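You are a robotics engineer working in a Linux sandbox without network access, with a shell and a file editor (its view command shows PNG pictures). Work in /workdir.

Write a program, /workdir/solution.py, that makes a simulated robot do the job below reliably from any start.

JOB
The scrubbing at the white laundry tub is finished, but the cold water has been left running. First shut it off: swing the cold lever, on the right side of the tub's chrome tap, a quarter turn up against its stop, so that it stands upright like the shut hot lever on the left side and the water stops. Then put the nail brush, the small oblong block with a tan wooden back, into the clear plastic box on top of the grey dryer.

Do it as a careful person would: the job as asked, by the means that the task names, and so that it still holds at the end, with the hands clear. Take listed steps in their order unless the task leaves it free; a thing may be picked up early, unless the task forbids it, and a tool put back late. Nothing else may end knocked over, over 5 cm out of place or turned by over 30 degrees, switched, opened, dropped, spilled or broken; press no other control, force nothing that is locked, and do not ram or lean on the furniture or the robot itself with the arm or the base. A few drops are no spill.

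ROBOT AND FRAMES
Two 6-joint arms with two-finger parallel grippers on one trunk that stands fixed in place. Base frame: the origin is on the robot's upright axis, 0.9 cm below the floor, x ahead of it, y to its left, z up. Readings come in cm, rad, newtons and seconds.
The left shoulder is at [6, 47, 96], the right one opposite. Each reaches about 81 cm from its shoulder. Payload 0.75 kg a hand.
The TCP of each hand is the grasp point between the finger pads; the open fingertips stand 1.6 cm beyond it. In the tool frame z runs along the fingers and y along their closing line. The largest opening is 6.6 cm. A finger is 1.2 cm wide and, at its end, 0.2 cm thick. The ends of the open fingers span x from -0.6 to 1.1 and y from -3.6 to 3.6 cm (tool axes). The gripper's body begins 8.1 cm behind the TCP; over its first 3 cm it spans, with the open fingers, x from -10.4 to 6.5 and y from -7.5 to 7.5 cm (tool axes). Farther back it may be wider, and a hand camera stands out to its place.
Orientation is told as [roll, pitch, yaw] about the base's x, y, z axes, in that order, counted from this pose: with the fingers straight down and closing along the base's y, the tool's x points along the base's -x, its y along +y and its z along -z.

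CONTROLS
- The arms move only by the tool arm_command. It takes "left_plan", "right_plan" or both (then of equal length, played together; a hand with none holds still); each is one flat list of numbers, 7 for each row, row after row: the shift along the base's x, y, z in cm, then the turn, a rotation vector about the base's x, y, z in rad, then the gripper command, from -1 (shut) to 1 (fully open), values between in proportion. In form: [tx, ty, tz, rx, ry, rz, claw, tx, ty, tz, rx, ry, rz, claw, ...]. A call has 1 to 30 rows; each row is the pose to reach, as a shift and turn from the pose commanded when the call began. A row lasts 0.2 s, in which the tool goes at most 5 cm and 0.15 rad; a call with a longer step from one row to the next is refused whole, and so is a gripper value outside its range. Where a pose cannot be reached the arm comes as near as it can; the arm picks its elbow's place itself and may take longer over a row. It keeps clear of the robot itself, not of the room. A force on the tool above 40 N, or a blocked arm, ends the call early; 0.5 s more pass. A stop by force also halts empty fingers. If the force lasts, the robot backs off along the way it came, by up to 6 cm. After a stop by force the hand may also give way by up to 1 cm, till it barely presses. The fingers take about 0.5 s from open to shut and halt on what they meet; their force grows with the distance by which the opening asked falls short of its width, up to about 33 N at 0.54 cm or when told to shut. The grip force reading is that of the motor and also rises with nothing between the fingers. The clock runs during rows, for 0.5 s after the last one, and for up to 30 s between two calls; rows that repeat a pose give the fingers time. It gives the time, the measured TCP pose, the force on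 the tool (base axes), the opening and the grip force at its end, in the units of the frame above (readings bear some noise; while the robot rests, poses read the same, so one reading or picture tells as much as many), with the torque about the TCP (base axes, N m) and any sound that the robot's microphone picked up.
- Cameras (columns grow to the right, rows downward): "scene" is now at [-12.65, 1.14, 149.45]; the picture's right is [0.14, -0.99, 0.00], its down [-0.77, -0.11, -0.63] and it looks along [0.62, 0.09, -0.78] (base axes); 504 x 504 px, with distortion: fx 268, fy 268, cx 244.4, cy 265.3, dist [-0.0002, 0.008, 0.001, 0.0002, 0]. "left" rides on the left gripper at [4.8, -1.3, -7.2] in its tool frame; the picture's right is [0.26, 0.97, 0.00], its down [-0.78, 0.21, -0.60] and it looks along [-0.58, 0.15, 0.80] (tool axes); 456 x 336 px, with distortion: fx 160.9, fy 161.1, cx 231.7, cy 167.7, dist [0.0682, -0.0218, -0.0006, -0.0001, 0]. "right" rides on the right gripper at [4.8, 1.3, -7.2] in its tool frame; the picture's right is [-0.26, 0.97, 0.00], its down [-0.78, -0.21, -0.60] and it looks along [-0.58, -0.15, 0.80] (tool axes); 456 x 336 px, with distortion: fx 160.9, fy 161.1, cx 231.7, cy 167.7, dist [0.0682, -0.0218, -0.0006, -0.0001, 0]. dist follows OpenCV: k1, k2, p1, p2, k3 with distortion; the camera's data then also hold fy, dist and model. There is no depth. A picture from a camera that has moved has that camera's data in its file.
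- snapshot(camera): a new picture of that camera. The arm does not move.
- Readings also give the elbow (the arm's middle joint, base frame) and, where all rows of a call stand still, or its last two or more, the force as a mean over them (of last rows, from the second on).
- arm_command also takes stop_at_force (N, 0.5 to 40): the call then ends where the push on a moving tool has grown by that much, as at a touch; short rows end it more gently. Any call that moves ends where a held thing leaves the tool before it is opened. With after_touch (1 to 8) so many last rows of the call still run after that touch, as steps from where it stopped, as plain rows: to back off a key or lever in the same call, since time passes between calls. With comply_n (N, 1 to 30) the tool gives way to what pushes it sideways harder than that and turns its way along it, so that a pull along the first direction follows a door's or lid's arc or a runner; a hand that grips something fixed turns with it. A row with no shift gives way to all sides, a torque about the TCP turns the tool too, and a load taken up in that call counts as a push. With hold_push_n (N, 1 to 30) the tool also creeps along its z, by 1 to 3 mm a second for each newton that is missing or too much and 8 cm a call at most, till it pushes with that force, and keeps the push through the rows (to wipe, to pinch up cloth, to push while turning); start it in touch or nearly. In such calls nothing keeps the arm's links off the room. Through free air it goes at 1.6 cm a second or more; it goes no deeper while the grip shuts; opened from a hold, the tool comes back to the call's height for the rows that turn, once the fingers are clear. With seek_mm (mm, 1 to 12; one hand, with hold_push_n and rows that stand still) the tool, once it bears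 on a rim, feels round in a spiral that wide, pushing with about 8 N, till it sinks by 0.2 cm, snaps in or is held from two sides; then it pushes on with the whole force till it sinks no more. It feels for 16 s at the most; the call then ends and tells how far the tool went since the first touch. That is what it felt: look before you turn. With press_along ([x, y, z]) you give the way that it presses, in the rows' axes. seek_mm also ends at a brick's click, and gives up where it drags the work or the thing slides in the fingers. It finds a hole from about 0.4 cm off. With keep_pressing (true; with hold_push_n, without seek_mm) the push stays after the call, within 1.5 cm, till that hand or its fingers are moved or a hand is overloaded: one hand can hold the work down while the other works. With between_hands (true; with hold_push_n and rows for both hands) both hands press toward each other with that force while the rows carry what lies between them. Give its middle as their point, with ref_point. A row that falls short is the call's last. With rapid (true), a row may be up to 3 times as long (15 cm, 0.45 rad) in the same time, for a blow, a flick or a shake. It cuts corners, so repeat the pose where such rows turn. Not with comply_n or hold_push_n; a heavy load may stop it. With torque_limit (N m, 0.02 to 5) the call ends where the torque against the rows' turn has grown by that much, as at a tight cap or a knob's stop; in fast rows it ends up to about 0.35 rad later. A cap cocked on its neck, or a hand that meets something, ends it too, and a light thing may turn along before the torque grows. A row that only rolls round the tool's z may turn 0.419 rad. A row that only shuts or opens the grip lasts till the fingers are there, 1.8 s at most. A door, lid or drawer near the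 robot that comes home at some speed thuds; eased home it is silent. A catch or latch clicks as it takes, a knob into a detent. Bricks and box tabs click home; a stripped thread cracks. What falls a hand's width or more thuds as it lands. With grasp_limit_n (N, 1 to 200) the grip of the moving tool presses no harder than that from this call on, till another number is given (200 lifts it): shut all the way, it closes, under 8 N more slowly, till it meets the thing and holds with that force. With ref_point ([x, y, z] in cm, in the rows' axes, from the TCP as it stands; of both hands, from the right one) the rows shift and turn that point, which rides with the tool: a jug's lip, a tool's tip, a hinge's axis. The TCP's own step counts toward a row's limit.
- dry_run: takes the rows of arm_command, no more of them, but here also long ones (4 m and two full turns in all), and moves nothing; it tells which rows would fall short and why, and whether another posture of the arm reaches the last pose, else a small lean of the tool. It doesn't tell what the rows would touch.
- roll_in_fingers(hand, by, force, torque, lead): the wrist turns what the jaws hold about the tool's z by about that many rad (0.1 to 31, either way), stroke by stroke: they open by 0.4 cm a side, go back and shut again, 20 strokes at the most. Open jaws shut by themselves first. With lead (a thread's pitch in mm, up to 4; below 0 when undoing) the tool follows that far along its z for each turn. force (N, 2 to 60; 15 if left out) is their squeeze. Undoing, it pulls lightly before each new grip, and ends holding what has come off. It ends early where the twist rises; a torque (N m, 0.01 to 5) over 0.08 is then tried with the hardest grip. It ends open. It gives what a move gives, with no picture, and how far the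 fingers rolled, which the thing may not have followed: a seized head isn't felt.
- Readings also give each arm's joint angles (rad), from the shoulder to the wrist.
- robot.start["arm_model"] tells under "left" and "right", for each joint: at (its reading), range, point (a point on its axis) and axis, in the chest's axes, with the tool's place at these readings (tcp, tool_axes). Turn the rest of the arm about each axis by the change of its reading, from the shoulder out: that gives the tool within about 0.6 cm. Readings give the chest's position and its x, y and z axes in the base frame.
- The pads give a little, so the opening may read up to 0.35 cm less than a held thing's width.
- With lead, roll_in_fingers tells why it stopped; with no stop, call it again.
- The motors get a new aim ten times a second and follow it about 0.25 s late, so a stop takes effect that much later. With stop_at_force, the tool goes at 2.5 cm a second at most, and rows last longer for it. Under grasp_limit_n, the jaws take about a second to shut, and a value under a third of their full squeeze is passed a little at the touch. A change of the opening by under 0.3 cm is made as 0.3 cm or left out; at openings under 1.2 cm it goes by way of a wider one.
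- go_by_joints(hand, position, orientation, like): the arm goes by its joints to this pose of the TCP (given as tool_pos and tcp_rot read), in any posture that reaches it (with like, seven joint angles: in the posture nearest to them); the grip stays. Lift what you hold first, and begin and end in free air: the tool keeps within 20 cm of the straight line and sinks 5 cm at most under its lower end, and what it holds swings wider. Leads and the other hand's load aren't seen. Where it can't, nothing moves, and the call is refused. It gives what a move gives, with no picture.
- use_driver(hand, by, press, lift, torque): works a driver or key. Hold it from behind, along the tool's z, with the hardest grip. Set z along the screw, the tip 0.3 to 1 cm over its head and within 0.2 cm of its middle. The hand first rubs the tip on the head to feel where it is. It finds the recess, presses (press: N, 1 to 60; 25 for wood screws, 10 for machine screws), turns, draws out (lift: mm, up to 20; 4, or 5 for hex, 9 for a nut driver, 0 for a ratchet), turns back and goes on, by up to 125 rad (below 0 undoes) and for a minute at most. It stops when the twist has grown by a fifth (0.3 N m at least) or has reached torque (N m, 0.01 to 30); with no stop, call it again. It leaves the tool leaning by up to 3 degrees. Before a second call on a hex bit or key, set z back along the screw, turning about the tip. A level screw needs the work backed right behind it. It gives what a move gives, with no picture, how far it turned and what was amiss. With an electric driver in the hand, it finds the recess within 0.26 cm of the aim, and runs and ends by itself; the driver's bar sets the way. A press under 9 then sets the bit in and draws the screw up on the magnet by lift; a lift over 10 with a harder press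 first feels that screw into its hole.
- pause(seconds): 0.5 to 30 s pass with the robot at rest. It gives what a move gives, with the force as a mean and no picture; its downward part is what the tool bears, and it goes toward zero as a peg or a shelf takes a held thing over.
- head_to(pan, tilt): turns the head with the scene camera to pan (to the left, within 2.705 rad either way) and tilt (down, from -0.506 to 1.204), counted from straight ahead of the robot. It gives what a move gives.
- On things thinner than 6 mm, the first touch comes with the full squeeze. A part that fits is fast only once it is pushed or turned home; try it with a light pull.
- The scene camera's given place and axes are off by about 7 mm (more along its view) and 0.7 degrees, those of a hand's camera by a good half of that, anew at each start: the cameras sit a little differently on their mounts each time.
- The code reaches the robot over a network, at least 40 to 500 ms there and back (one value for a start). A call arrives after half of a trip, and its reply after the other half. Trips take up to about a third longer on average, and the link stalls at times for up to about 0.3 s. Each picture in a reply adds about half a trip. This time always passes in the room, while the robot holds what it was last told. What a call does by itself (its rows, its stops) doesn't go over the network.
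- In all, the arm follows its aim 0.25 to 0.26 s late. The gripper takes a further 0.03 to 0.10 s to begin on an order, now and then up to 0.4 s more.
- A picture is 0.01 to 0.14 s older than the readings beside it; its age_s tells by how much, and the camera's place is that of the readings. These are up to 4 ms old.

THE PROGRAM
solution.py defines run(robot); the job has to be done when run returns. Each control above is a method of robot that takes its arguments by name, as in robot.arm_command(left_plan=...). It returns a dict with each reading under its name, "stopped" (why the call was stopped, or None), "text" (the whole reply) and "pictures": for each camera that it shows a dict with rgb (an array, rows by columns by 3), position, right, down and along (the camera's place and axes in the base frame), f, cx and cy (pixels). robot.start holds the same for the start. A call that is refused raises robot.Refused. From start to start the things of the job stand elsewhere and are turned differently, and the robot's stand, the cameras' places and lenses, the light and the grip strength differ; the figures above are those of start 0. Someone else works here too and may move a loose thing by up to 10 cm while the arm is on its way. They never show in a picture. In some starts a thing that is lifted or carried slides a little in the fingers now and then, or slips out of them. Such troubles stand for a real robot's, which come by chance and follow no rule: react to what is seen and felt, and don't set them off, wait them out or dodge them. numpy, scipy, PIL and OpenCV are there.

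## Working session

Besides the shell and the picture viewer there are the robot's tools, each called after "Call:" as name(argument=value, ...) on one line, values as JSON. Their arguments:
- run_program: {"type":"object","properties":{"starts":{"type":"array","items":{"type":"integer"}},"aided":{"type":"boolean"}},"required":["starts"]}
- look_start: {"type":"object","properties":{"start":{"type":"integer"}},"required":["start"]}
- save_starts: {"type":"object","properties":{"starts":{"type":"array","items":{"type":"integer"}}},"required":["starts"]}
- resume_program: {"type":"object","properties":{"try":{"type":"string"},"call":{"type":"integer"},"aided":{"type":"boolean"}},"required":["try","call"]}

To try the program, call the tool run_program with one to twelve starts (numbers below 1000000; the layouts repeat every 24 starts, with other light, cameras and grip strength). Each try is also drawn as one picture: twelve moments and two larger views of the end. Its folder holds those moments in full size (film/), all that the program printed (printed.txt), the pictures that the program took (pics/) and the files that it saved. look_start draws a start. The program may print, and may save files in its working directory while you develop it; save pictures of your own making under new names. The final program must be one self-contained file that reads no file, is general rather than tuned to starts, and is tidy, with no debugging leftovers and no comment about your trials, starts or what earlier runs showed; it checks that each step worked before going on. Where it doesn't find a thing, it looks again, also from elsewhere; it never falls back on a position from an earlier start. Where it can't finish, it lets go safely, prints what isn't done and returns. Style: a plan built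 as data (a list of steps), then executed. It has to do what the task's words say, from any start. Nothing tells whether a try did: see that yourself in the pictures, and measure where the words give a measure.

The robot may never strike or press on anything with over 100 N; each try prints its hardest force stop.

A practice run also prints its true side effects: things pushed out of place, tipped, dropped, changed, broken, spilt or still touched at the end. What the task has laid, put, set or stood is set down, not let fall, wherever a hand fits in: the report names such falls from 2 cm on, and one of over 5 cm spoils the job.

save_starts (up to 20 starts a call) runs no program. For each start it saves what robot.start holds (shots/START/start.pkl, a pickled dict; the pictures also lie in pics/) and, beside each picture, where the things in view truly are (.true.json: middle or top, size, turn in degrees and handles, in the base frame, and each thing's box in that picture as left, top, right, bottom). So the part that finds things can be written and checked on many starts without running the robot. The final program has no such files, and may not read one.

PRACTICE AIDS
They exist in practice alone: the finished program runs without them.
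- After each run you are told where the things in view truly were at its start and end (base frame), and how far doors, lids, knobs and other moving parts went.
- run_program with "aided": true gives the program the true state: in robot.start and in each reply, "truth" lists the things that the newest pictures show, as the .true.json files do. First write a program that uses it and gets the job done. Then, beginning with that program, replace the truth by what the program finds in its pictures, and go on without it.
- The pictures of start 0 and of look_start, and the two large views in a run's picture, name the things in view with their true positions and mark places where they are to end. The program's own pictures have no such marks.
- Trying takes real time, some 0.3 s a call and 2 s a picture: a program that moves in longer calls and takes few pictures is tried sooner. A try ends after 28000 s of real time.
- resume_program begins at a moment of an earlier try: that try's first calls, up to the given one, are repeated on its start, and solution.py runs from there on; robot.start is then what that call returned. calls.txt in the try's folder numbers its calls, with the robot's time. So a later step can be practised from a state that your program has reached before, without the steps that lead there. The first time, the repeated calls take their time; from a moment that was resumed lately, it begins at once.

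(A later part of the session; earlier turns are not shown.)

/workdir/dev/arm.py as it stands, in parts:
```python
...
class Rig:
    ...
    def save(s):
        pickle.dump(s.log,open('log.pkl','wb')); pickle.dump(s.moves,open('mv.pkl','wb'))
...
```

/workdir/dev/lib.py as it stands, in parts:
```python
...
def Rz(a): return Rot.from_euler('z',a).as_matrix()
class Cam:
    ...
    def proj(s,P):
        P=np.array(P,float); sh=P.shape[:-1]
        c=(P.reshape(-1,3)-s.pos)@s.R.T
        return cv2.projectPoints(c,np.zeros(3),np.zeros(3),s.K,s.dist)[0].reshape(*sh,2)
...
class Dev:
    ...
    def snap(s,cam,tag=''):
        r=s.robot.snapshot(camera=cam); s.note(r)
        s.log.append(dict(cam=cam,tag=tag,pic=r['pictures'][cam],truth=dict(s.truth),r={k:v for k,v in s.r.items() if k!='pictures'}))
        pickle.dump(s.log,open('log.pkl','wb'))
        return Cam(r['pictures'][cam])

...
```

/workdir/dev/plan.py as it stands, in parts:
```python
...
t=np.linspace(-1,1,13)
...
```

```bash
cd /workdir; for s in 26 30 34; do echo == $s; grep -n "CAP\|TIP\|STOP" runs/011_start$s/dbg.txt | tail -n +5 | cut -c1-130; done; echo; grep -A3 -B3 -m1 STOP runs/011_start30/dbg.txt | cut -c1-130; echo == 28; tail -22 runs/011_start28/dbg.txt | cut -c1-130
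```

```text
== 26
10:CAP 36.443115 51 [-0.05 -4.09  0.2 ] [-0.58  0.06  1.05] [0.01 0.02 0.02 0.03 0.03]
14:TIP [-5.26  2.01 -2.6 ] F [-22.8, 1.0, 4.0] true 
15:STOP stopped in row 5 (right hand): the force on the tool passed its limit at 40 N (the readings are from after the stop); the 
17:TIP [-5.31  1.91 -2.38] F [-2.4, -1.3, -0.8] true 
== 30
10:CAP 37.35979 43 [ 0.67 -5.1   0.46] [-4.62 -2.81  4.11] [0.05 0.04 0.01 0.03 0.08]
14:TIP [-4.99  1.57 -2.68] F [-24.6, -4.1, 4.2] true 
15:STOP stopped in row 4 (right hand): the force on the tool passed its limit at 40 N (the readings are from after the stop); the 
17:TIP [-5.36  1.61 -2.53] F [-1.5, 0.1, 0.8] true 
25:STOP stopped in row 5 (left hand): the held thing left the tool; the commanded pose is now the measured one
== 34
10:CAP 35.850464 48 [-0.67 -4.01  0.42] [-3.65 -0.29  2.51] [0.04 0.03 0.02 0.04 0.02]
14:TIP [-5.07  1.96 -2.57] F [-20.7, -4.0, 3.8] true 
16:TIP [-4.93  1.78  1.21] F [2.7, 0.8, -13.1] true 
18:TIP [-3.71  1.73  3.34] F [-22.2, -0.6, 2.1] true 
20:TIP [-1.77  1.88  4.84] F [-24.3, -1.6, 4.7] true 
22:TIP [0.29 2.27 5.11] F [-22.4, 0.4, 7.6] true 10.0
23:TIP [0.53 2.4  5.02] F [-24.2, 0.9, 6.4] true 8.3
24:TIP [0.86 2.45 5.07] F [-28.2, 0.6, 7.2] true 5.6
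25:TIP [1.22 2.47 5.11] F [-27.7, 1.9, 7.0] true 0.4
26:STOP stopped in row 2 (right hand): the force on the tool passed its limit at 73 N (the readings are from after the stop); the 
27:TIP [1.28 2.96 3.86] F [-26.2, -3.9, 6.5] true -0.0

r [ 70.29 -36.96  89.83] err [0.08 0.08 0.4 ] e [ 0 -1 23 -1  3  1] F [-16.8, -1.6, 4.4] op 0.0 t 18.7
r [ 75.29 -35.66  89.83] err [ 0.   -0.42 -0.66] e [ -6   9  23   5   3 -14] F [-24.6, -4.1, 4.2] op 0.0 t 20.6
TIP [-4.99  1.57 -2.68] F [-24.6, -4.1, 4.2] true 
STOP stopped in row 4 (right hand): the force on the tool passed its limit at 40 N (the readings are from after the stop); the com
r [ 75.47 -35.86  94.32] err [-0.54 -0.19 -4.97] e [0 0 0 0 0 0] F [-1.5, 0.1, 0.8] op 0.0 t 21.9
TIP [-5.36  1.61 -2.53] F [-1.5, 0.1, 0.8] true 
fingers 6.6 0.1 [ 74.09 -47.51  96.26]
== 28
TIP [1.23 2.77 4.98] F [-27.5, -2.5, 6.9] true 3.7
TIP [1.56 2.91 4.92] F [-35.0, -4.5, 7.1] true -0.0
STOP stopped in row 2 (right hand): the force on the tool passed its limit at 40 N (the readings are from after the stop); the com
TIP [1.6  3.33 4.78] F [6.5, 3.7, -1.8] true -0.0
fingers 6.54 0.0 [ 67.54 -33.96  93.74]
r [ 69.65 -37.07  96.21] err [-0.1  -0.03 -0.25] e [ 2  3 21  1  2 -4] F [-13.3, 0.2, 4.3] op 6.54 t 59.6
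[-0.31  0.81  0.31  0.05 -0.1   0.12  0.58 -0.82] {'wall': np.float64(1.4755466256372745), 'hand': np.float64(0.25914971605033604)
l [35.75 39.   93.75] err [-0.09 -0.03  0.07] e [-5 -1 -3 -9  7  1] F [-0.2, -3.3, 7.4] op 6.61 t 68.5
l [37.49 40.31 90.4 ] err [0.02 0.08 0.04] e [-3 -3 -1 -6  5  9] F [0.9, -2.6, 7.2] op 6.61 t 70.8
l [39.24 41.63 87.05] err [ 0.   -0.09 -0.07] e [-7  1 -3 -5  9  2] F [2.5, -3.6, 6.6] op 6.61 t 73.6
fingers 3.53 23.6 [39.28 41.56 86.93]
l [39.24 41.63 96.05] err [-0.03  0.03 -0.15] e [  1  26  18  -2 -10   4] F [-1.5, 0.7, -11.8] op 3.53 t 78.9
l [58.54 35.03 95.98] err [-0.02  0.32 -0.38] e [-3  8 16  9 -5 -7] F [-20.0, -1.3, -3.4] op 3.5 t 84.4
l [63.99 32.31 95.98] err [-0.14  0.14 -0.21] e [  3   3  28   1 -11   8] F [-25.7, 2.4, -3.7] op 3.5 t 86.9
l [68.84 27.68 95.98] err [-0.09 -0.2  -0.07] e [ 0  9 18  3 -3  4] F [-36.4, 5.1, -8.0] op 3.5 t 89.5
[-0.48  1.08  0.27  0.16 -0.05  0.01] {'wall': np.float64(1.5221591139996757), 'hand': np.float64(0.2654707605383117), 'reach': np
STOP stopped in row 2 (left hand): the force on the tool passed its limit at 40 N (the readings are from after the stop); the comm
l [68.84 27.68 95.98] err [-0.07 -0.08 -0.14] e [0 0 0 0 0 0] F [-32.4, 5.6, -6.8] op 3.5 t 92.5
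STOP stopped in row 3 (left hand): the force on the tool passed its limit at 40 N (the readings are from after the stop); the comm
l [68.84 27.68 88.22] err [ 0.11 -0.18  7.96] e [0 0 0 0 0 0] F [-25.2, 3.9, -5.1] op 3.5 t 94.0
fingers 4.62 0.1 [68.99 27.5  96.04]
l [68.84 27.68 97.22] err [ 0.06 -0.21  1.34] e [-1 -5  9 -4 -5  8] F [-34.8, 4.5, -7.7] op 4.62 t 98.6
```

View /workdir/runs/011_start28/film.png

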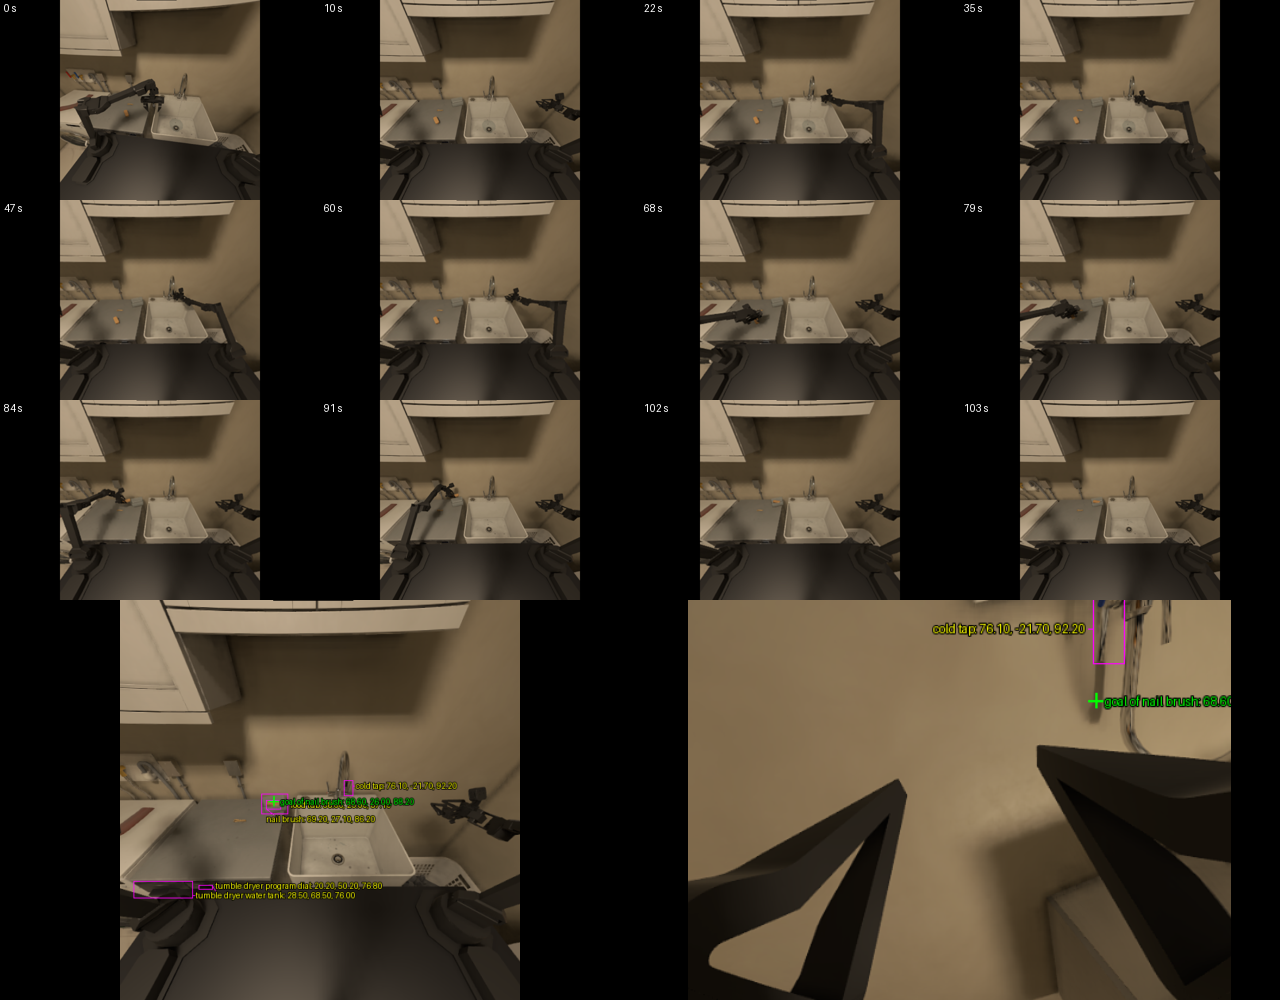

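```bash
cd /workdir; cat > dev/t.py <<'EOF'
import re,sys,numpy as np,pickle
sys.path.insert(0,'dev')
from lib import *
for s in range(24,36):
    T=[l for l in open(f'runs/011_start{s}/dbg.txt') if l.startswith('TIP')]
    cap=[l for l in open(f'runs/011_start{s}/dbg.txt') if l.startswith('CAP')]
    V=[[float(x) for x in re.findall(r'-?\d+\.?\d*',l)] for l in T]
    c=[float(x) for x in re.findall(r'-?\d+\.?\d*',cap[-1])]
    print(s,'cap',c[2:8],'res',max(c[8:]),'pk',[round(float(l.split()[1])) for l in cap],'z1',V[1][2],' | '.join('%.2f %.2f %.0fN %.0f°'%(v[0],v[1],v[3],v[6]) for v in V[4::] if len(v)>6)[-118:])
EOF
python3 dev/t.py; grep -c "held thing" runs/011*/dbg.txt | grep -v :0;  grep -B3 -A1 "held thing" runs/011*/dbg.txt | cut -c1-150
```

```text
24 cap [-0.88, -2.81, 0.41, -0.56, 1.12, -0.25] res 0.05 pk [46, 49, 43, 45, 35] z1 1.09 0.01 2.56 -24N 12° | 0.29 2.62 -27N 10° | 0.57 2.67 -28N 7° | 0.93 2.73 -29N 4° | 1.19 2.75 -31N 0° | 1.28 3.11 7N -0°
25 cap [-0.94, -1.28, 0.01, 3.72, 1.52, -3.59] res 0.05 pk [53, 47, 41, 44, 33] z1 0.81 0.00 2.35 -24N 7° | 0.38 2.49 -25N 4° | 0.68 2.53 -26N 1° | 0.89 2.61 -30N -0° | 1.04 3.20 10N -0°
26 cap [-0.05, -4.09, 0.2, -0.58, 0.06, 1.05] res 0.03 pk [47, 44, 43, 46, 36] z1 -2.38 
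27 cap [0.0, -1.53, -0.35, 0.45, -1.69, -1.56] res 0.06 pk [55, 48, 48, 45, 39] z1 0.97 0.10 2.36 -30N 5° | 0.44 2.39 -31N 0° | 0.48 2.58 -9N -0°
28 cap [-1.06, -3.82, 0.74, -2.02, 0.94, 1.83] res 0.11 pk [45, 46, 42, 41, 35] z1 0.88 .34 2.71 -24N 12° | 0.61 2.71 -24N 10° | 0.90 2.76 -24N 7° | 1.23 2.77 -28N 4° | 1.56 2.91 -35N -0° | 1.60 3.33 6N -0°
29 cap [0.33, -2.32, -0.42, 2.53, 0.11, -1.34] res 0.06 pk [46, 42, 46, 44, 39] z1 0.97 0.08 2.70 -27N 6° | 0.37 2.72 -27N 4° | 0.73 2.78 -28N 1° | 0.90 3.20 6N -0°
30 cap [0.67, -5.1, 0.46, -4.62, -2.81, 4.11] res 0.08 pk [52, 52, 55, 50, 37] z1 -2.53 
31 cap [0.43, -5.62, 0.65, -3.16, -0.12, 4.84] res 0.09 pk [50, 50, 48, 49, 37] z1 0.82 0.27 1.78 -22N 5° | 0.58 1.83 -26N 2° | 0.52 2.59 -9N -0°
32 cap [0.16, -4.02, 0.14, -1.38, -0.53, 1.88] res 0.03 pk [47, 42, 43, 49, 40] z1 1.23 0.09 2.27 -25N 8° | 0.41 2.42 -27N 6° | 0.76 2.46 -32N 3° | 0.95 2.67 -11N -0°
33 cap [0.85, -2.41, -0.5, 2.96, -0.53, -0.6] res 0.08 pk [41, 47, 44, 45, 39] z1 0.81 0.13 2.11 -28N 0° | 0.28 2.34 8N -0°
34 cap [-0.67, -4.01, 0.42, -3.65, -0.29, 2.51] res 0.04 pk [49, 42, 41, 48, 36] z1 1.21 0.29 2.27 -22N 10° | 0.53 2.40 -24N 8° | 0.86 2.45 -28N 6° | 1.22 2.47 -28N 0° | 1.28 2.96 -26N -0°
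35 cap [-1.37, -3.12, 0.65, 0.21, 2.58, 0.33] res 0.09 pk [44, 46, 43, 43, 35] z1 1.08 17 2.87 -26N 15° | 0.46 2.89 -28N 12° | 0.85 2.93 -28N 9° | 1.22 2.94 -27N 6° | 1.55 2.97 -26N 2° | 1.78 2.99 -36N -0°
runs/011_start25/dbg.txt:1
runs/011_start30/dbg.txt:1
runs/011_start25/dbg.txt-l [50.07 23.62 91.94] err [-0.15 -0.14 -0.23] e [  1   4  12  13   8 -10] F [-15.1, 6.7, 0.8] op 6.6 t 64.7
runs/011_start25/dbg.txt-l [50.9  21.66 88.55] err [-0.1   0.12 -0.12] e [ 4  4 17  8  8  0] F [-14.8, 7.2, 2.3] op 6.6 t 67.3
runs/011_start25/dbg.txt-fingers 3.5 22.9 [50.97 21.69 88.47]
runs/011_start25/dbg.txt:STOP stopped in row 6 (left hand): the held thing left the tool; the commanded pose is now the measured one
runs/011_start25/dbg.txt-l [50.9  21.66 97.55] err [ 0.08  0.06 -0.02] e [0 0 0 0 0 0] F [-5.4, 1.3, -2.7] op 0.0 t 73.2
--
runs/011_start30/dbg.txt-l [42.57 19.29 91.44] err [-0.32  0.06 -0.28] e [-3 -8 27 -8 -1  6] F [-11.2, 9.7, 2.1] op 6.6 t 34.9
runs/011_start30/dbg.txt-l [44.63 18.73 88.05] err [ 0.19  0.01 -0.14] e [-2  1 16 -8 10  0] F [-12.1, 9.9, 3.1] op 6.6 t 36.5
runs/011_start30/dbg.txt-fingers 3.48 30.1 [45.02 18.69 88.01]
runs/011_start30/dbg.txt:STOP stopped in row 5 (left hand): the held thing left the tool; the commanded pose is now the measured one
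runs/011_start30/dbg.txt-l [44.63 18.73 97.05] err [-0.18 -0.12 -1.03] e [0 0 0 0 0 0] F [0.1, -2.0, 1.2] op 0.0 t 40.1
```

```bash
cd /workdir; tail -9 runs/011_start25/calls.txt | cut -c1-120; python3 - <<'EOF'
import pickle,cv2,numpy as np
ims=[]
for s in range(24,36):
    L=pickle.load(open(f'runs/011_start{s}/log.pkl','rb'))
    print(s,sum(l['tag']=='brush' for l in L),end='; ')
    l=[l for l in L if l['tag']=='held'][0]
    im=np.ascontiguousarray(l['pic']['rgb'][::-1,::-1,::-1]); cv2.putText(im,f"{s} {l['r']['left_opening']} {l['r']['left_grasp_force']}",(5,325),0,.6,(0,255,0),1); ims.append(im[90:])
cv2.imwrite('dev/z.png',np.vstack([np.hstack(ims[i:i+4]) for i in range(0,12,4)]))
EOF
```

```text
45 64.7 s arm_command
46 65.1 s snapshot
47 67.3 s arm_command
48 67.8 s snapshot
49 69.8 s arm_command
50 70.3 s snapshot
51 73.2 s arm_command
52 75.7 s go_by_joints
53 76.1 s snapshot
24 3; 25 3; 26 8; 27 3; 28 3; 29 3; 30 3; 31 6; 32 8; 33 3; 34 3; 35 3; 
```

View /workdir/dev/z.png

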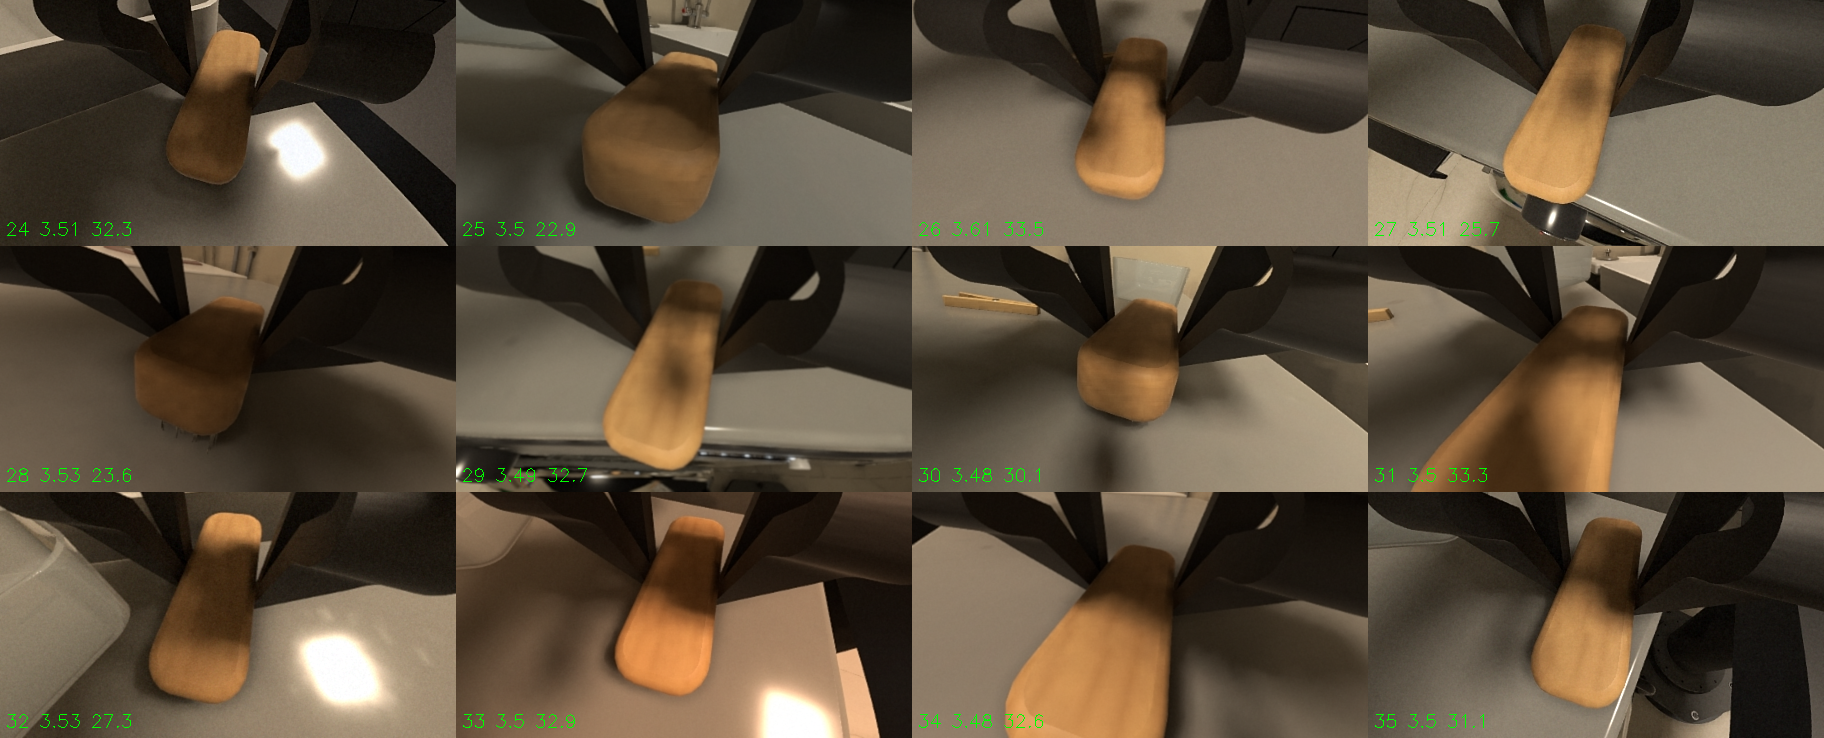

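```bash
cd /workdir; cp solution.py dev/collect.py; cat > solution.py <<'EOF'
import sys; sys.path.insert(0,'/workdir/dev')
from plan import *
def run(robot):
    G=Rig(robot)
    for k in range(12):
        G.r=robot.arm_command(left_plan=[0,0,1.1,0,0,0,-1]); G.snap('left','lift'); t=G.truth['nail brush']
        print(np.array(G.r['left_tool_pos']),np.array(t['centre'])-G.r['left_tool_pos'],t['yaw'],t['tilt'],G.r['left_opening'],G.r['left_grasp_force'],bool(G.r['stopped']))
    G.save()
EOF
```

```text
(no output)
```

Call:
resume_program(try="011_start25", call=50, aided=true)

```text
start 25: the program ran to its end; ended at 94 s after 24 calls; force stops 1, the hardest at 40 N; side effects: none; picture: runs/012_start25/film.png
truly, at the start (base frame, cm): cold tap middle [75.2, -32.0, 91.8], turned to 85.0 degrees (shut 0.0, open 85.0); nail brush middle [50.5, 22.6, 87.3], turned 113.0 degrees; food tub middle [74.8, 20.2, 88.6], turned -136.0 degrees; tumble dryer start button middle [26.7, 18.6, 76.7], slid to -0.0 (shut 0.0, open 0.2); tap spout middle [70.1, -25.2, 113.6], turned to 0.0 degrees (shut 0.0, open 60.0)
truly, at the end (base frame, cm): cold tap middle [77.3, -32.2, 93.7], turned to -0.0 degrees (shut 0.0, open 85.0); nail brush middle [50.8, 18.9, 87.3], turned 109.0 degrees; food tub middle [74.8, 20.2, 88.6], turned -136.0 degrees; clothes peg middle [64.9, 35.6, 86.1], turned -95.0 degrees; tumble dryer program dial middle [28.3, 44.5, 78.3], turned to 0.0 degrees (shut 0.0, open 315.0); plug middle [79.6, -3.9, 88.0], turned -95.0 degrees; tap spout middle [70.1, -25.2, 113.6], turned to 0.0 degrees (shut 0.0, open 60.0)
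truly, parts that move: cold tap turns from 0 (shut) to 85 (open) degrees: 85 at the start, -0 to 85 on the way, -0 at the end; tumble dryer start button slides from 0 (shut) to 2 (open) mm: -0 at the start, -0 to -0 on the way, -0 at the end; tap spout turns from 0 (shut) to 60 (open) degrees: 0 at the start, 0 to 0 on the way, 0 at the end; tumble dryer water tank slides from 0 (shut) to 200 (open) mm: 0 at the start, 0 to 0 on the way, 0 at the end; tumble dryer program dial turns from 0 (shut) to 315 (open) degrees: 0 at the start, 0 to 0 on the way, 0 at the end; hot tap turns from 0 (shut) to 85 (open) degrees: 0 at the start, 0 to 0 on the way, 0 at the end
[50.99 21.66 88.82] [-0.39  0.84 -1.12] 113.0 0 3.5 23.2 False
[50.89 21.64 88.94] [-0.39  0.86 -1.14] 113.0 1 3.5 22.8 False
[50.92 21.62 89.69] [-0.42  0.88 -1.09] 113.0 2 3.5 22.8 False
[51.04 21.58 90.74] [-0.44  0.92 -1.14] 113.0 2 3.5 22.6 False
[51.07 21.55 91.94] [-0.37  0.95 -1.24] 112.0 3 3.5 22.9 False
[51.1  21.54 93.23] [-0.3  -2.64 -5.93] 109.0 0 0.0 17.9 True
[51.11 21.55 93.66] [-0.31 -2.65 -6.36] 109.0 0 0.0 18.2 False
[51.02 21.54 93.95] [-0.22 -2.64 -6.65] 109.0 0 0.0 18.6 False
[51.04 21.5  94.88] [-0.24 -2.6  -7.58] 109.0 0 0.0 18.4 False
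[51.06 21.5  95.87] [-0.26 -2.6  -8.57] 109.0 0 0.0 18.4 False
[51.22 21.42 97.1 ] [-0.42 -2.52 -9.8 ] 109.0 0 0.0 18.0 False
[51.29 21.41 98.24] [ -0.49  -2.51 -10.94] 109.0 0 0.0 17.9 False
```

```bash
cd /workdir; cat > solution.py <<'EOF'
import sys; sys.path.insert(0,'/workdir/dev')
from plan import *
def run(robot):
    G=Rig(robot)
    robot.arm_command(left_plan=[-.4,.9,-.7,0,0,0,1]*2); robot.arm_command(left_plan=[0,0,0,0,0,0,-1]*3)
    for k in range(5):
        G.r=robot.arm_command(left_plan=[0,0,1.2,0,0,0,-1,0,0,2.4,0,0,0,-1]); G.snap('left','lift'); t=G.truth['nail brush']
        print(np.array(G.r['left_tool_pos']),np.array(t['centre'])-G.r['left_tool_pos'],t['yaw'],t['tilt'],G.r['left_opening'],G.r['left_grasp_force'],bool(G.r['stopped']))
    G.save()
EOF
```

```text
(no output)
```

Call:
resume_program(try="011_start25", call=48, aided=true)

```text
start 25: the program ran to its end; ended at 82 s after 12 calls; force stops 1, the hardest at 40 N; side effects: suede brush is still touched; picture: runs/013_start25/film.png
truly, at the start (base frame, cm): cold tap middle [75.2, -32.0, 91.8], turned to 85.0 degrees (shut 0.0, open 85.0); nail brush middle [50.5, 22.6, 87.3], turned 113.0 degrees; food tub middle [74.8, 20.2, 88.6], turned -136.0 degrees; tumble dryer start button middle [26.7, 18.6, 76.7], slid to -0.0 (shut 0.0, open 0.2); tap spout middle [70.1, -25.2, 113.6], turned to 0.0 degrees (shut 0.0, open 60.0)
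truly, at the end (base frame, cm): cold tap middle [77.3, -32.2, 93.7], turned to -0.0 degrees (shut 0.0, open 85.0); nail brush middle [50.8, 22.9, 95.4], turned -71.0 degrees; food tub middle [74.8, 20.2, 88.6], turned -136.0 degrees; clothes peg middle [64.9, 35.6, 86.1], turned -95.0 degrees; tumble dryer program dial middle [28.3, 44.5, 78.3], turned to 0.0 degrees (shut 0.0, open 315.0); plug middle [79.6, -3.9, 88.0], turned -95.0 degrees; tap spout middle [70.1, -25.2, 113.6], turned to 0.0 degrees (shut 0.0, open 60.0)
truly, parts that move: cold tap turns from 0 (shut) to 85 (open) degrees: 85 at the start, -0 to 85 on the way, -0 at the end; tumble dryer start button slides from 0 (shut) to 2 (open) mm: -0 at the start, -0 to -0 on the way, -0 at the end; tap spout turns from 0 (shut) to 60 (open) degrees: 0 at the start, 0 to 0 on the way, 0 at the end; tumble dryer water tank slides from 0 (shut) to 200 (open) mm: 0 at the start, 0 to 0 on the way, 0 at the end; tumble dryer program dial turns from 0 (shut) to 315 (open) degrees: 0 at the start, 0 to 0 on the way, 0 at the end; hot tap turns from 0 (shut) to 85 (open) degrees: 0 at the start, 0 to 0 on the way, 0 at the end
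[50.31 22.5  88.1 ] [-0.21  0.5  -0.5 ] 114.0 1 3.47 22.5 False
[50.52 22.48 90.56] [-0.12  0.52 -0.56] 112.0 2 3.43 22.3 False
[50.78 22.56 92.99] [-0.18  0.44 -2.49] -74.0 93 3.4 22.7 False
[50.86 22.55 95.35] [-0.16  0.45 -2.35] -72.0 93 3.4 23.5 False
[50.99 22.44 97.81] [-0.19  0.46 -2.41] -71.0 93 3.4 23.2 False
```

```bash
cd /workdir; cat > dev/data.py <<'EOF'
import pickle,glob,re,sys
sys.path.insert(0,'/workdir/dev')
def runs(*pats):
    out=[]
    for p in pats: out+=sorted(glob.glob(f'/workdir/runs/{p}/log.pkl'),key=lambda f:[int(x) for x in re.findall(r'\d+',f)])
    return [(f.split('/')[-2],pickle.load(open(f,'rb'))) for f in out]
def tile(ims,cols,path='/workdir/dev/z.png'):
    import cv2,numpy as np
    ims=list(ims)
    while len(ims)%cols: ims.append(ims[0]*0)
    cv2.imwrite(path,np.vstack([np.hstack(ims[i:i+cols]) for i in range(0,len(ims),cols)])[...,::-1])
EOF
cat > dev/t.py <<'EOF'
from data import *
from lib import *
ims=[]
for name,L in runs('011_*'):
    l=[l for l in L if l['tag']=='room'][0]; c=Cam(l['pic']); t=l['truth']['cold tap']; P=np.array(t['pivot']); Y=Rz(t['axis'][0])
    X,Yy=np.meshgrid(np.arange(15,-65,-.2),np.arange(110,-40,-.2),indexing='ij')
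    uv=c.proj(np.stack([X,Yy,np.where(Yy>35,-6.05,-4.1)],-1)@Y.T+P).astype(np.float32)
    ims.append(cv2.remap(c.rgb,uv[...,0],uv[...,1],cv2.INTER_CUBIC))
m=np.mean(ims,0).astype(np.uint8)
out=[m,ims[0],ims[2],ims[9]]
for im in out:
    for x in range(-60,11,10):
        for y in range(-30,101,10): cv2.circle(im,((110-y)*5,(15-x)*5),1,(255,0,0) if x and y else (0,255,0),-1)
tile(out,2)
EOF
python3 dev/t.py
```

```text
(no output)
```

View /workdir/dev/z.png

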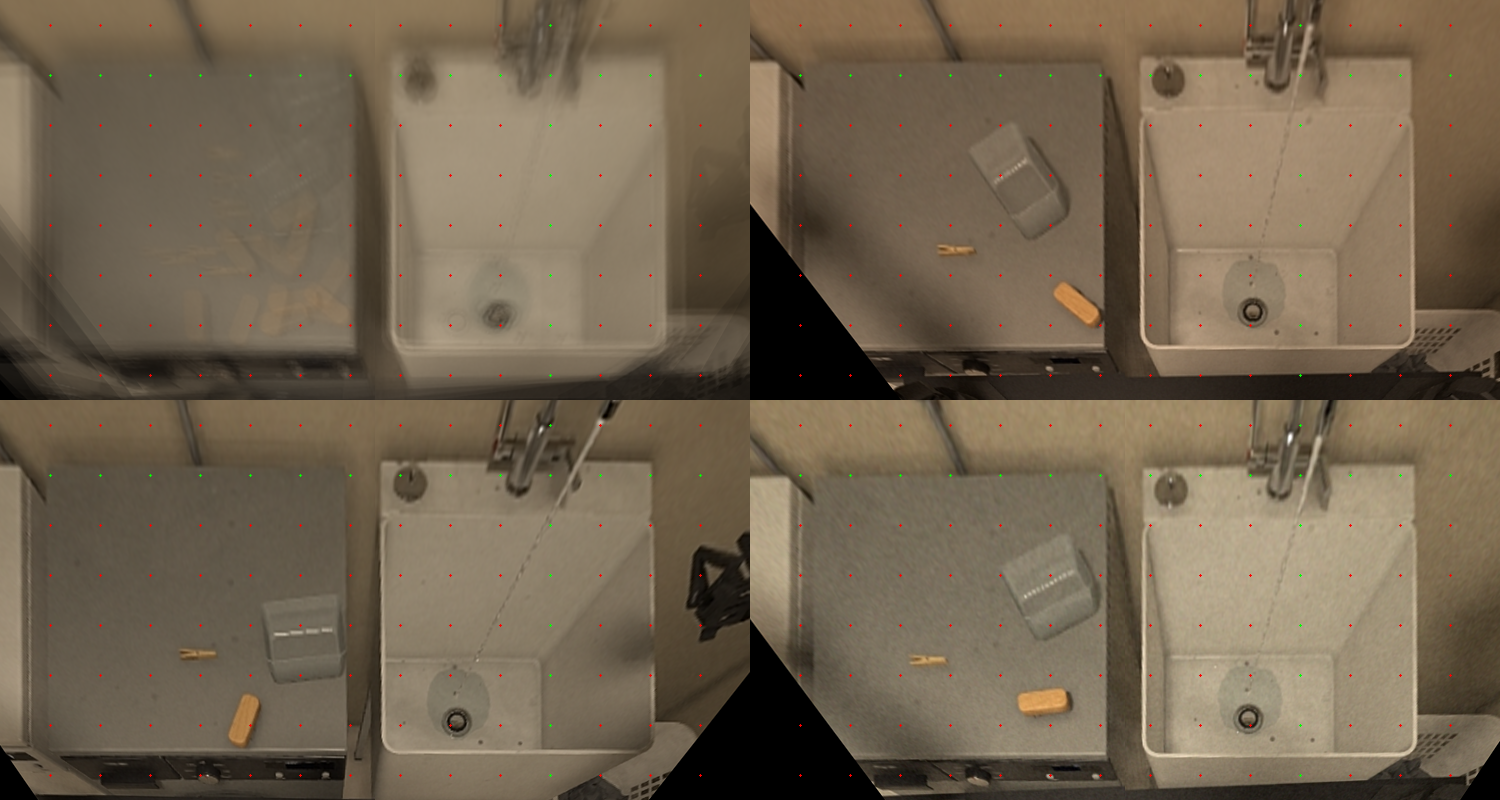

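```bash
cd /workdir; cat > dev/t.py <<'EOF'
from data import *
from lib import *
A=[];B=[];C=[]
for name,L in runs('011_*'):
    l=[l for l in L if l['tag']=='room'][0]; c=Cam(l['pic']); t=l['truth']['food tub']
    u,v=c.proj(t['centre']).astype(int); im=c.rgb[v-32:v+32,u-36:u+36]
    g=np.log(cv2.GaussianBlur(im.astype(np.float32),(0,0),.8)+4)
    b=g[...,2]-g[...,0]; e=g[...,1]-g[...,0]
    z=lambda x:cv2.resize(x,None,fx=4,fy=4,interpolation=cv2.INTER_CUBIC)
    n=lambda x,k:np.repeat(np.clip(128+k*(x-np.median(x)),0,255).astype(np.uint8)[...,None],3,2)
    A.append(np.vstack([z(np.clip(128+2.5*(im-np.median(im,(0,1))),0,255).astype(np.uint8)),z(n((b+e)/2,1500))]))
tile(A,6)
EOF
python3 dev/t.py
```

```text
(no output)
```

View /workdir/dev/z.png

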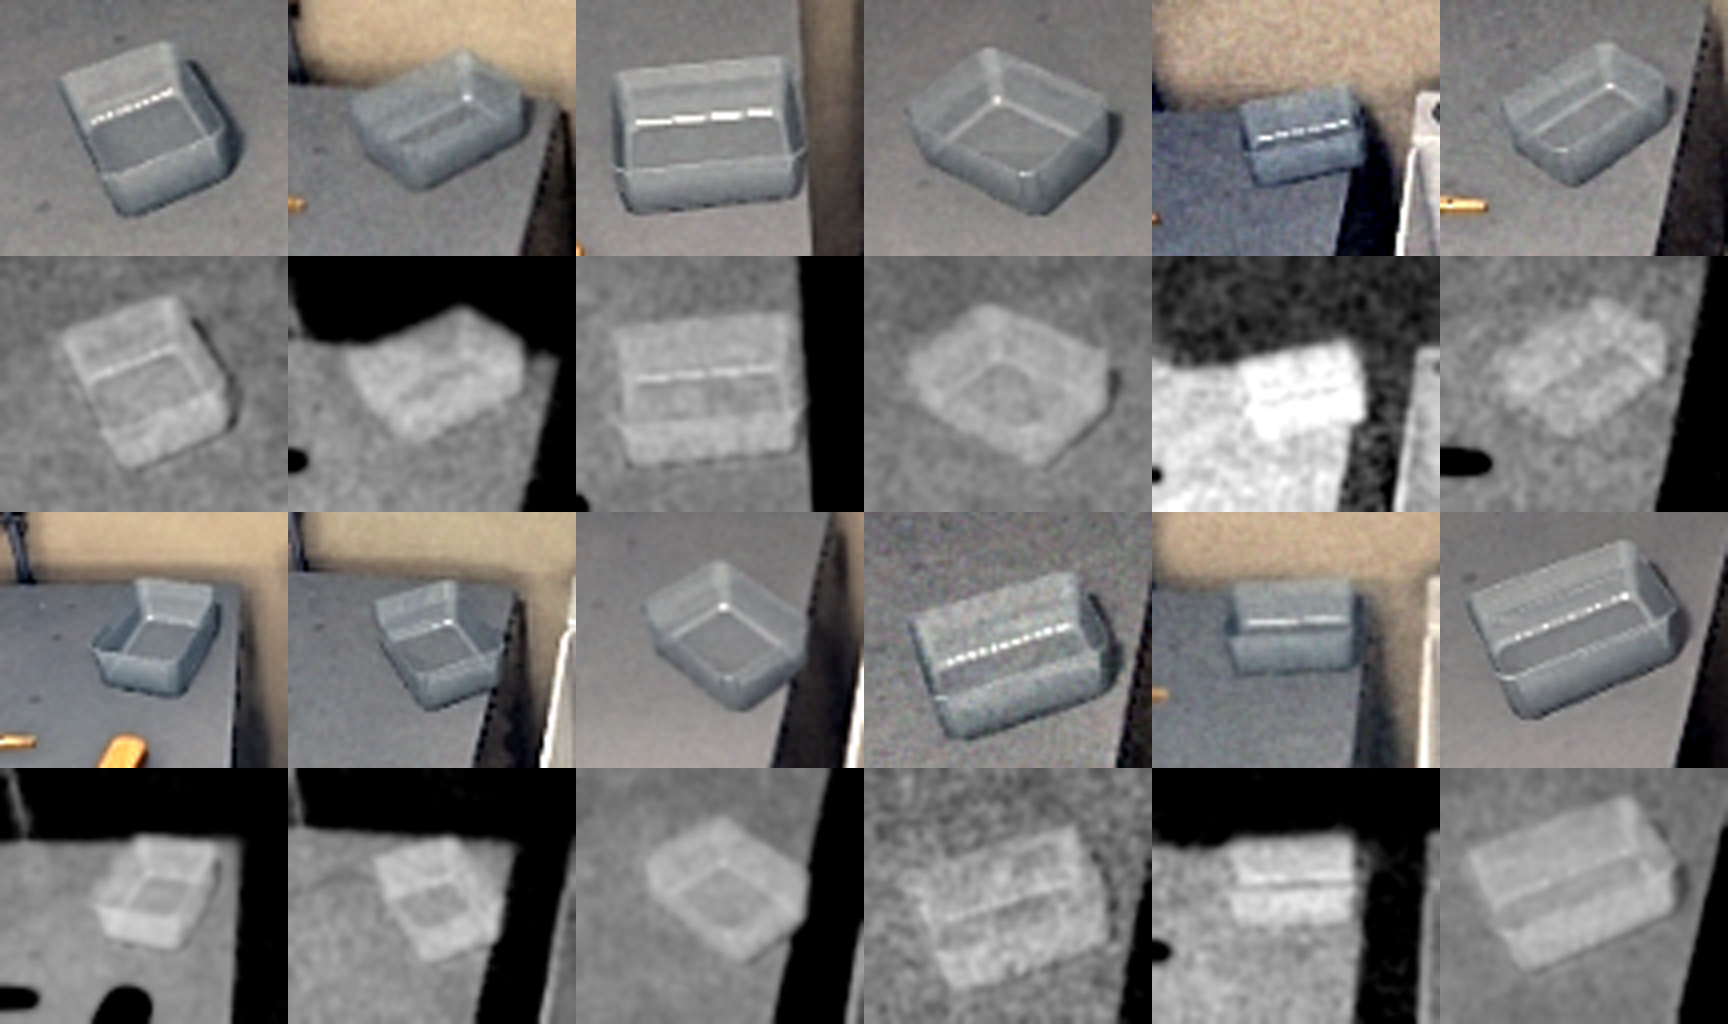

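```bash
cd /workdir; cat > dev/t.py <<'EOF'
from data import *
from lib import *
A=[]
for name,L in runs('011_start24','011_start28','011_start31','011_start33','011_start34'):
  for k,l in enumerate([l for l in L if l['tag']=='overbox' and l['cam']=='left']):
    if k==1: continue
    im=l['pic']['rgb'][::-1,::-1][120:]
    g=np.log(cv2.GaussianBlur(im.astype(np.float32),(0,0),1.2)+4)
    b=(g[...,2]+g[...,1])/2-g[...,0]
    n=lambda x,k:np.repeat(np.clip(170+k*(x-np.percentile(x[100:],80)),0,255).astype(np.uint8)[...,None],3,2)
    A+=[im,n(b,1300)]
tile(A,4)
EOF
python3 dev/t.py
```

```text
(no output)
```

View /workdir/dev/z.png

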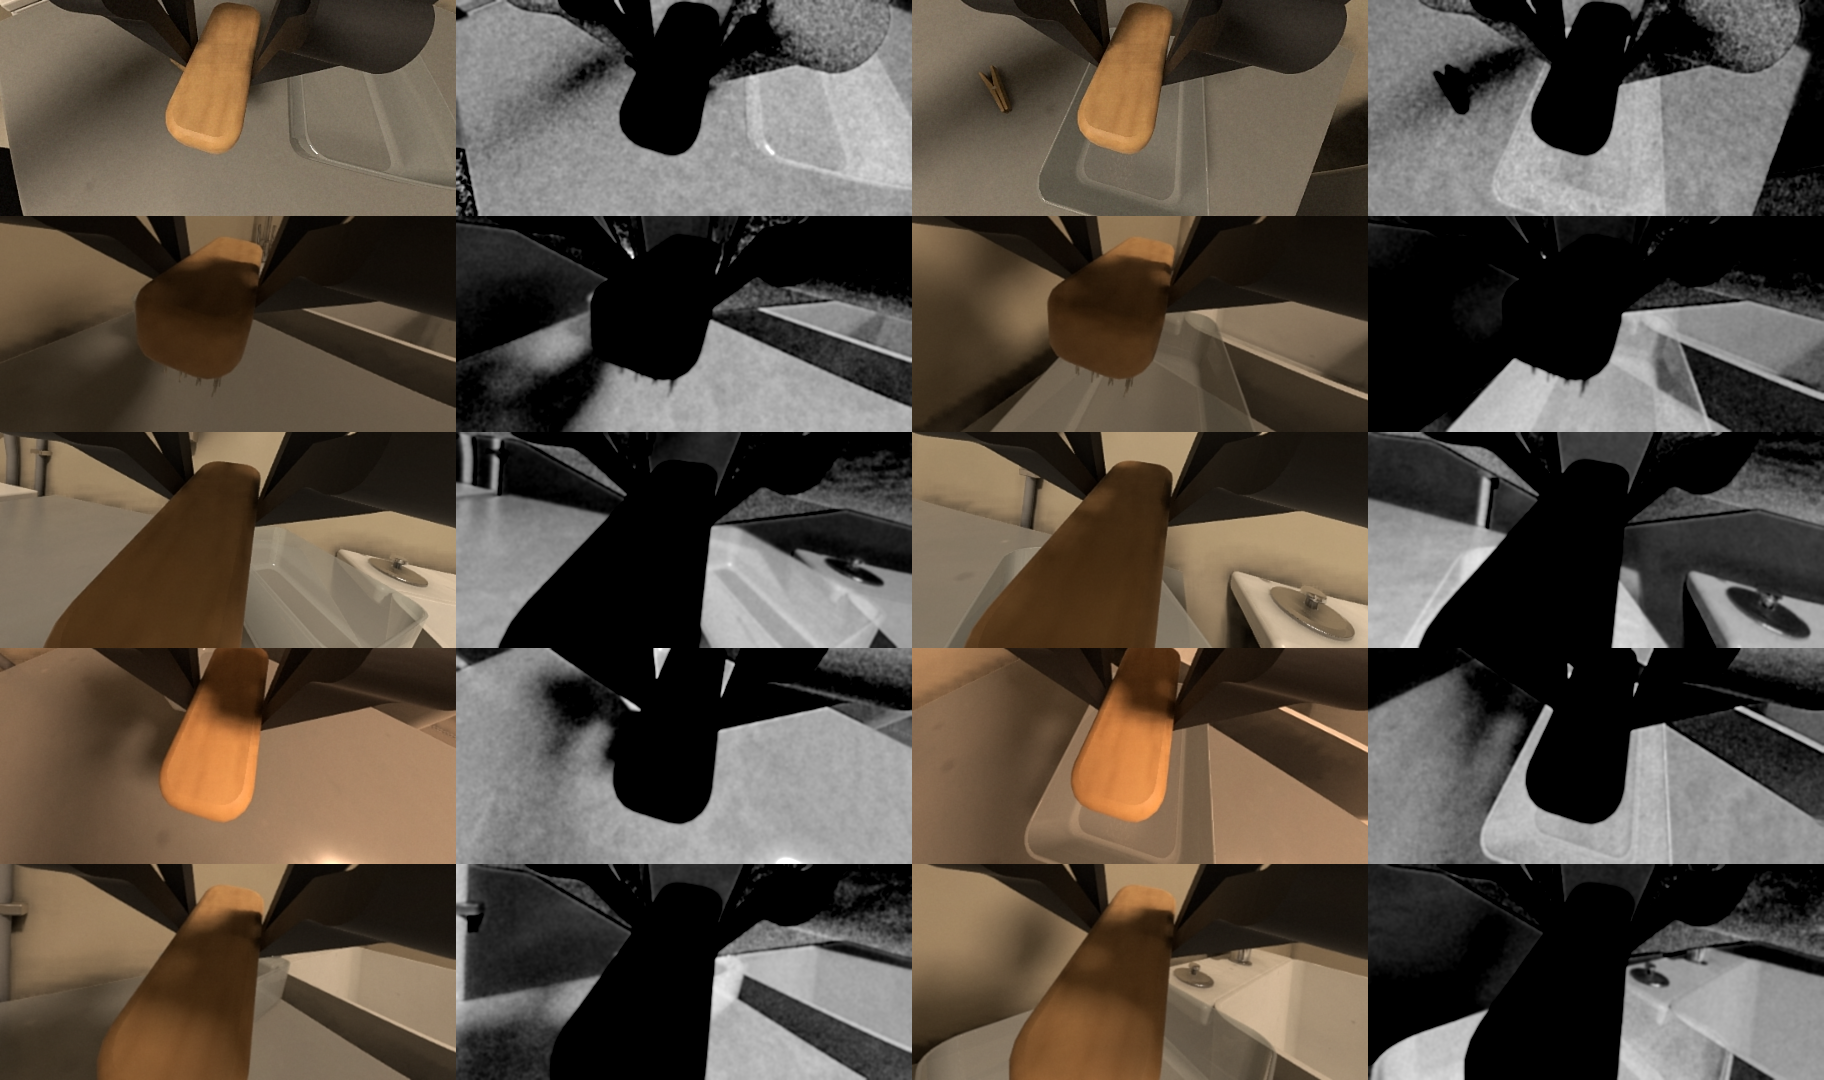

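```bash
cd /workdir; cat > dev/t.py <<'EOF'
from data import *
from lib import *
A=[]
for name,L in runs('011_*'):
  for l in [l for l in L if l['tag']=='overbox' and l['cam']=='scene']:
    c=Cam(l['pic']); t=l['truth']['food tub']
    u,v=c.proj(t['centre']).astype(int); im=c.rgb[v-60:v+30,u-50:u+45]
    A.append(cv2.resize(im,None,fx=3,fy=3,interpolation=cv2.INTER_CUBIC))
tile(A,5)
EOF
python3 dev/t.py
```

```text
(no output)
```

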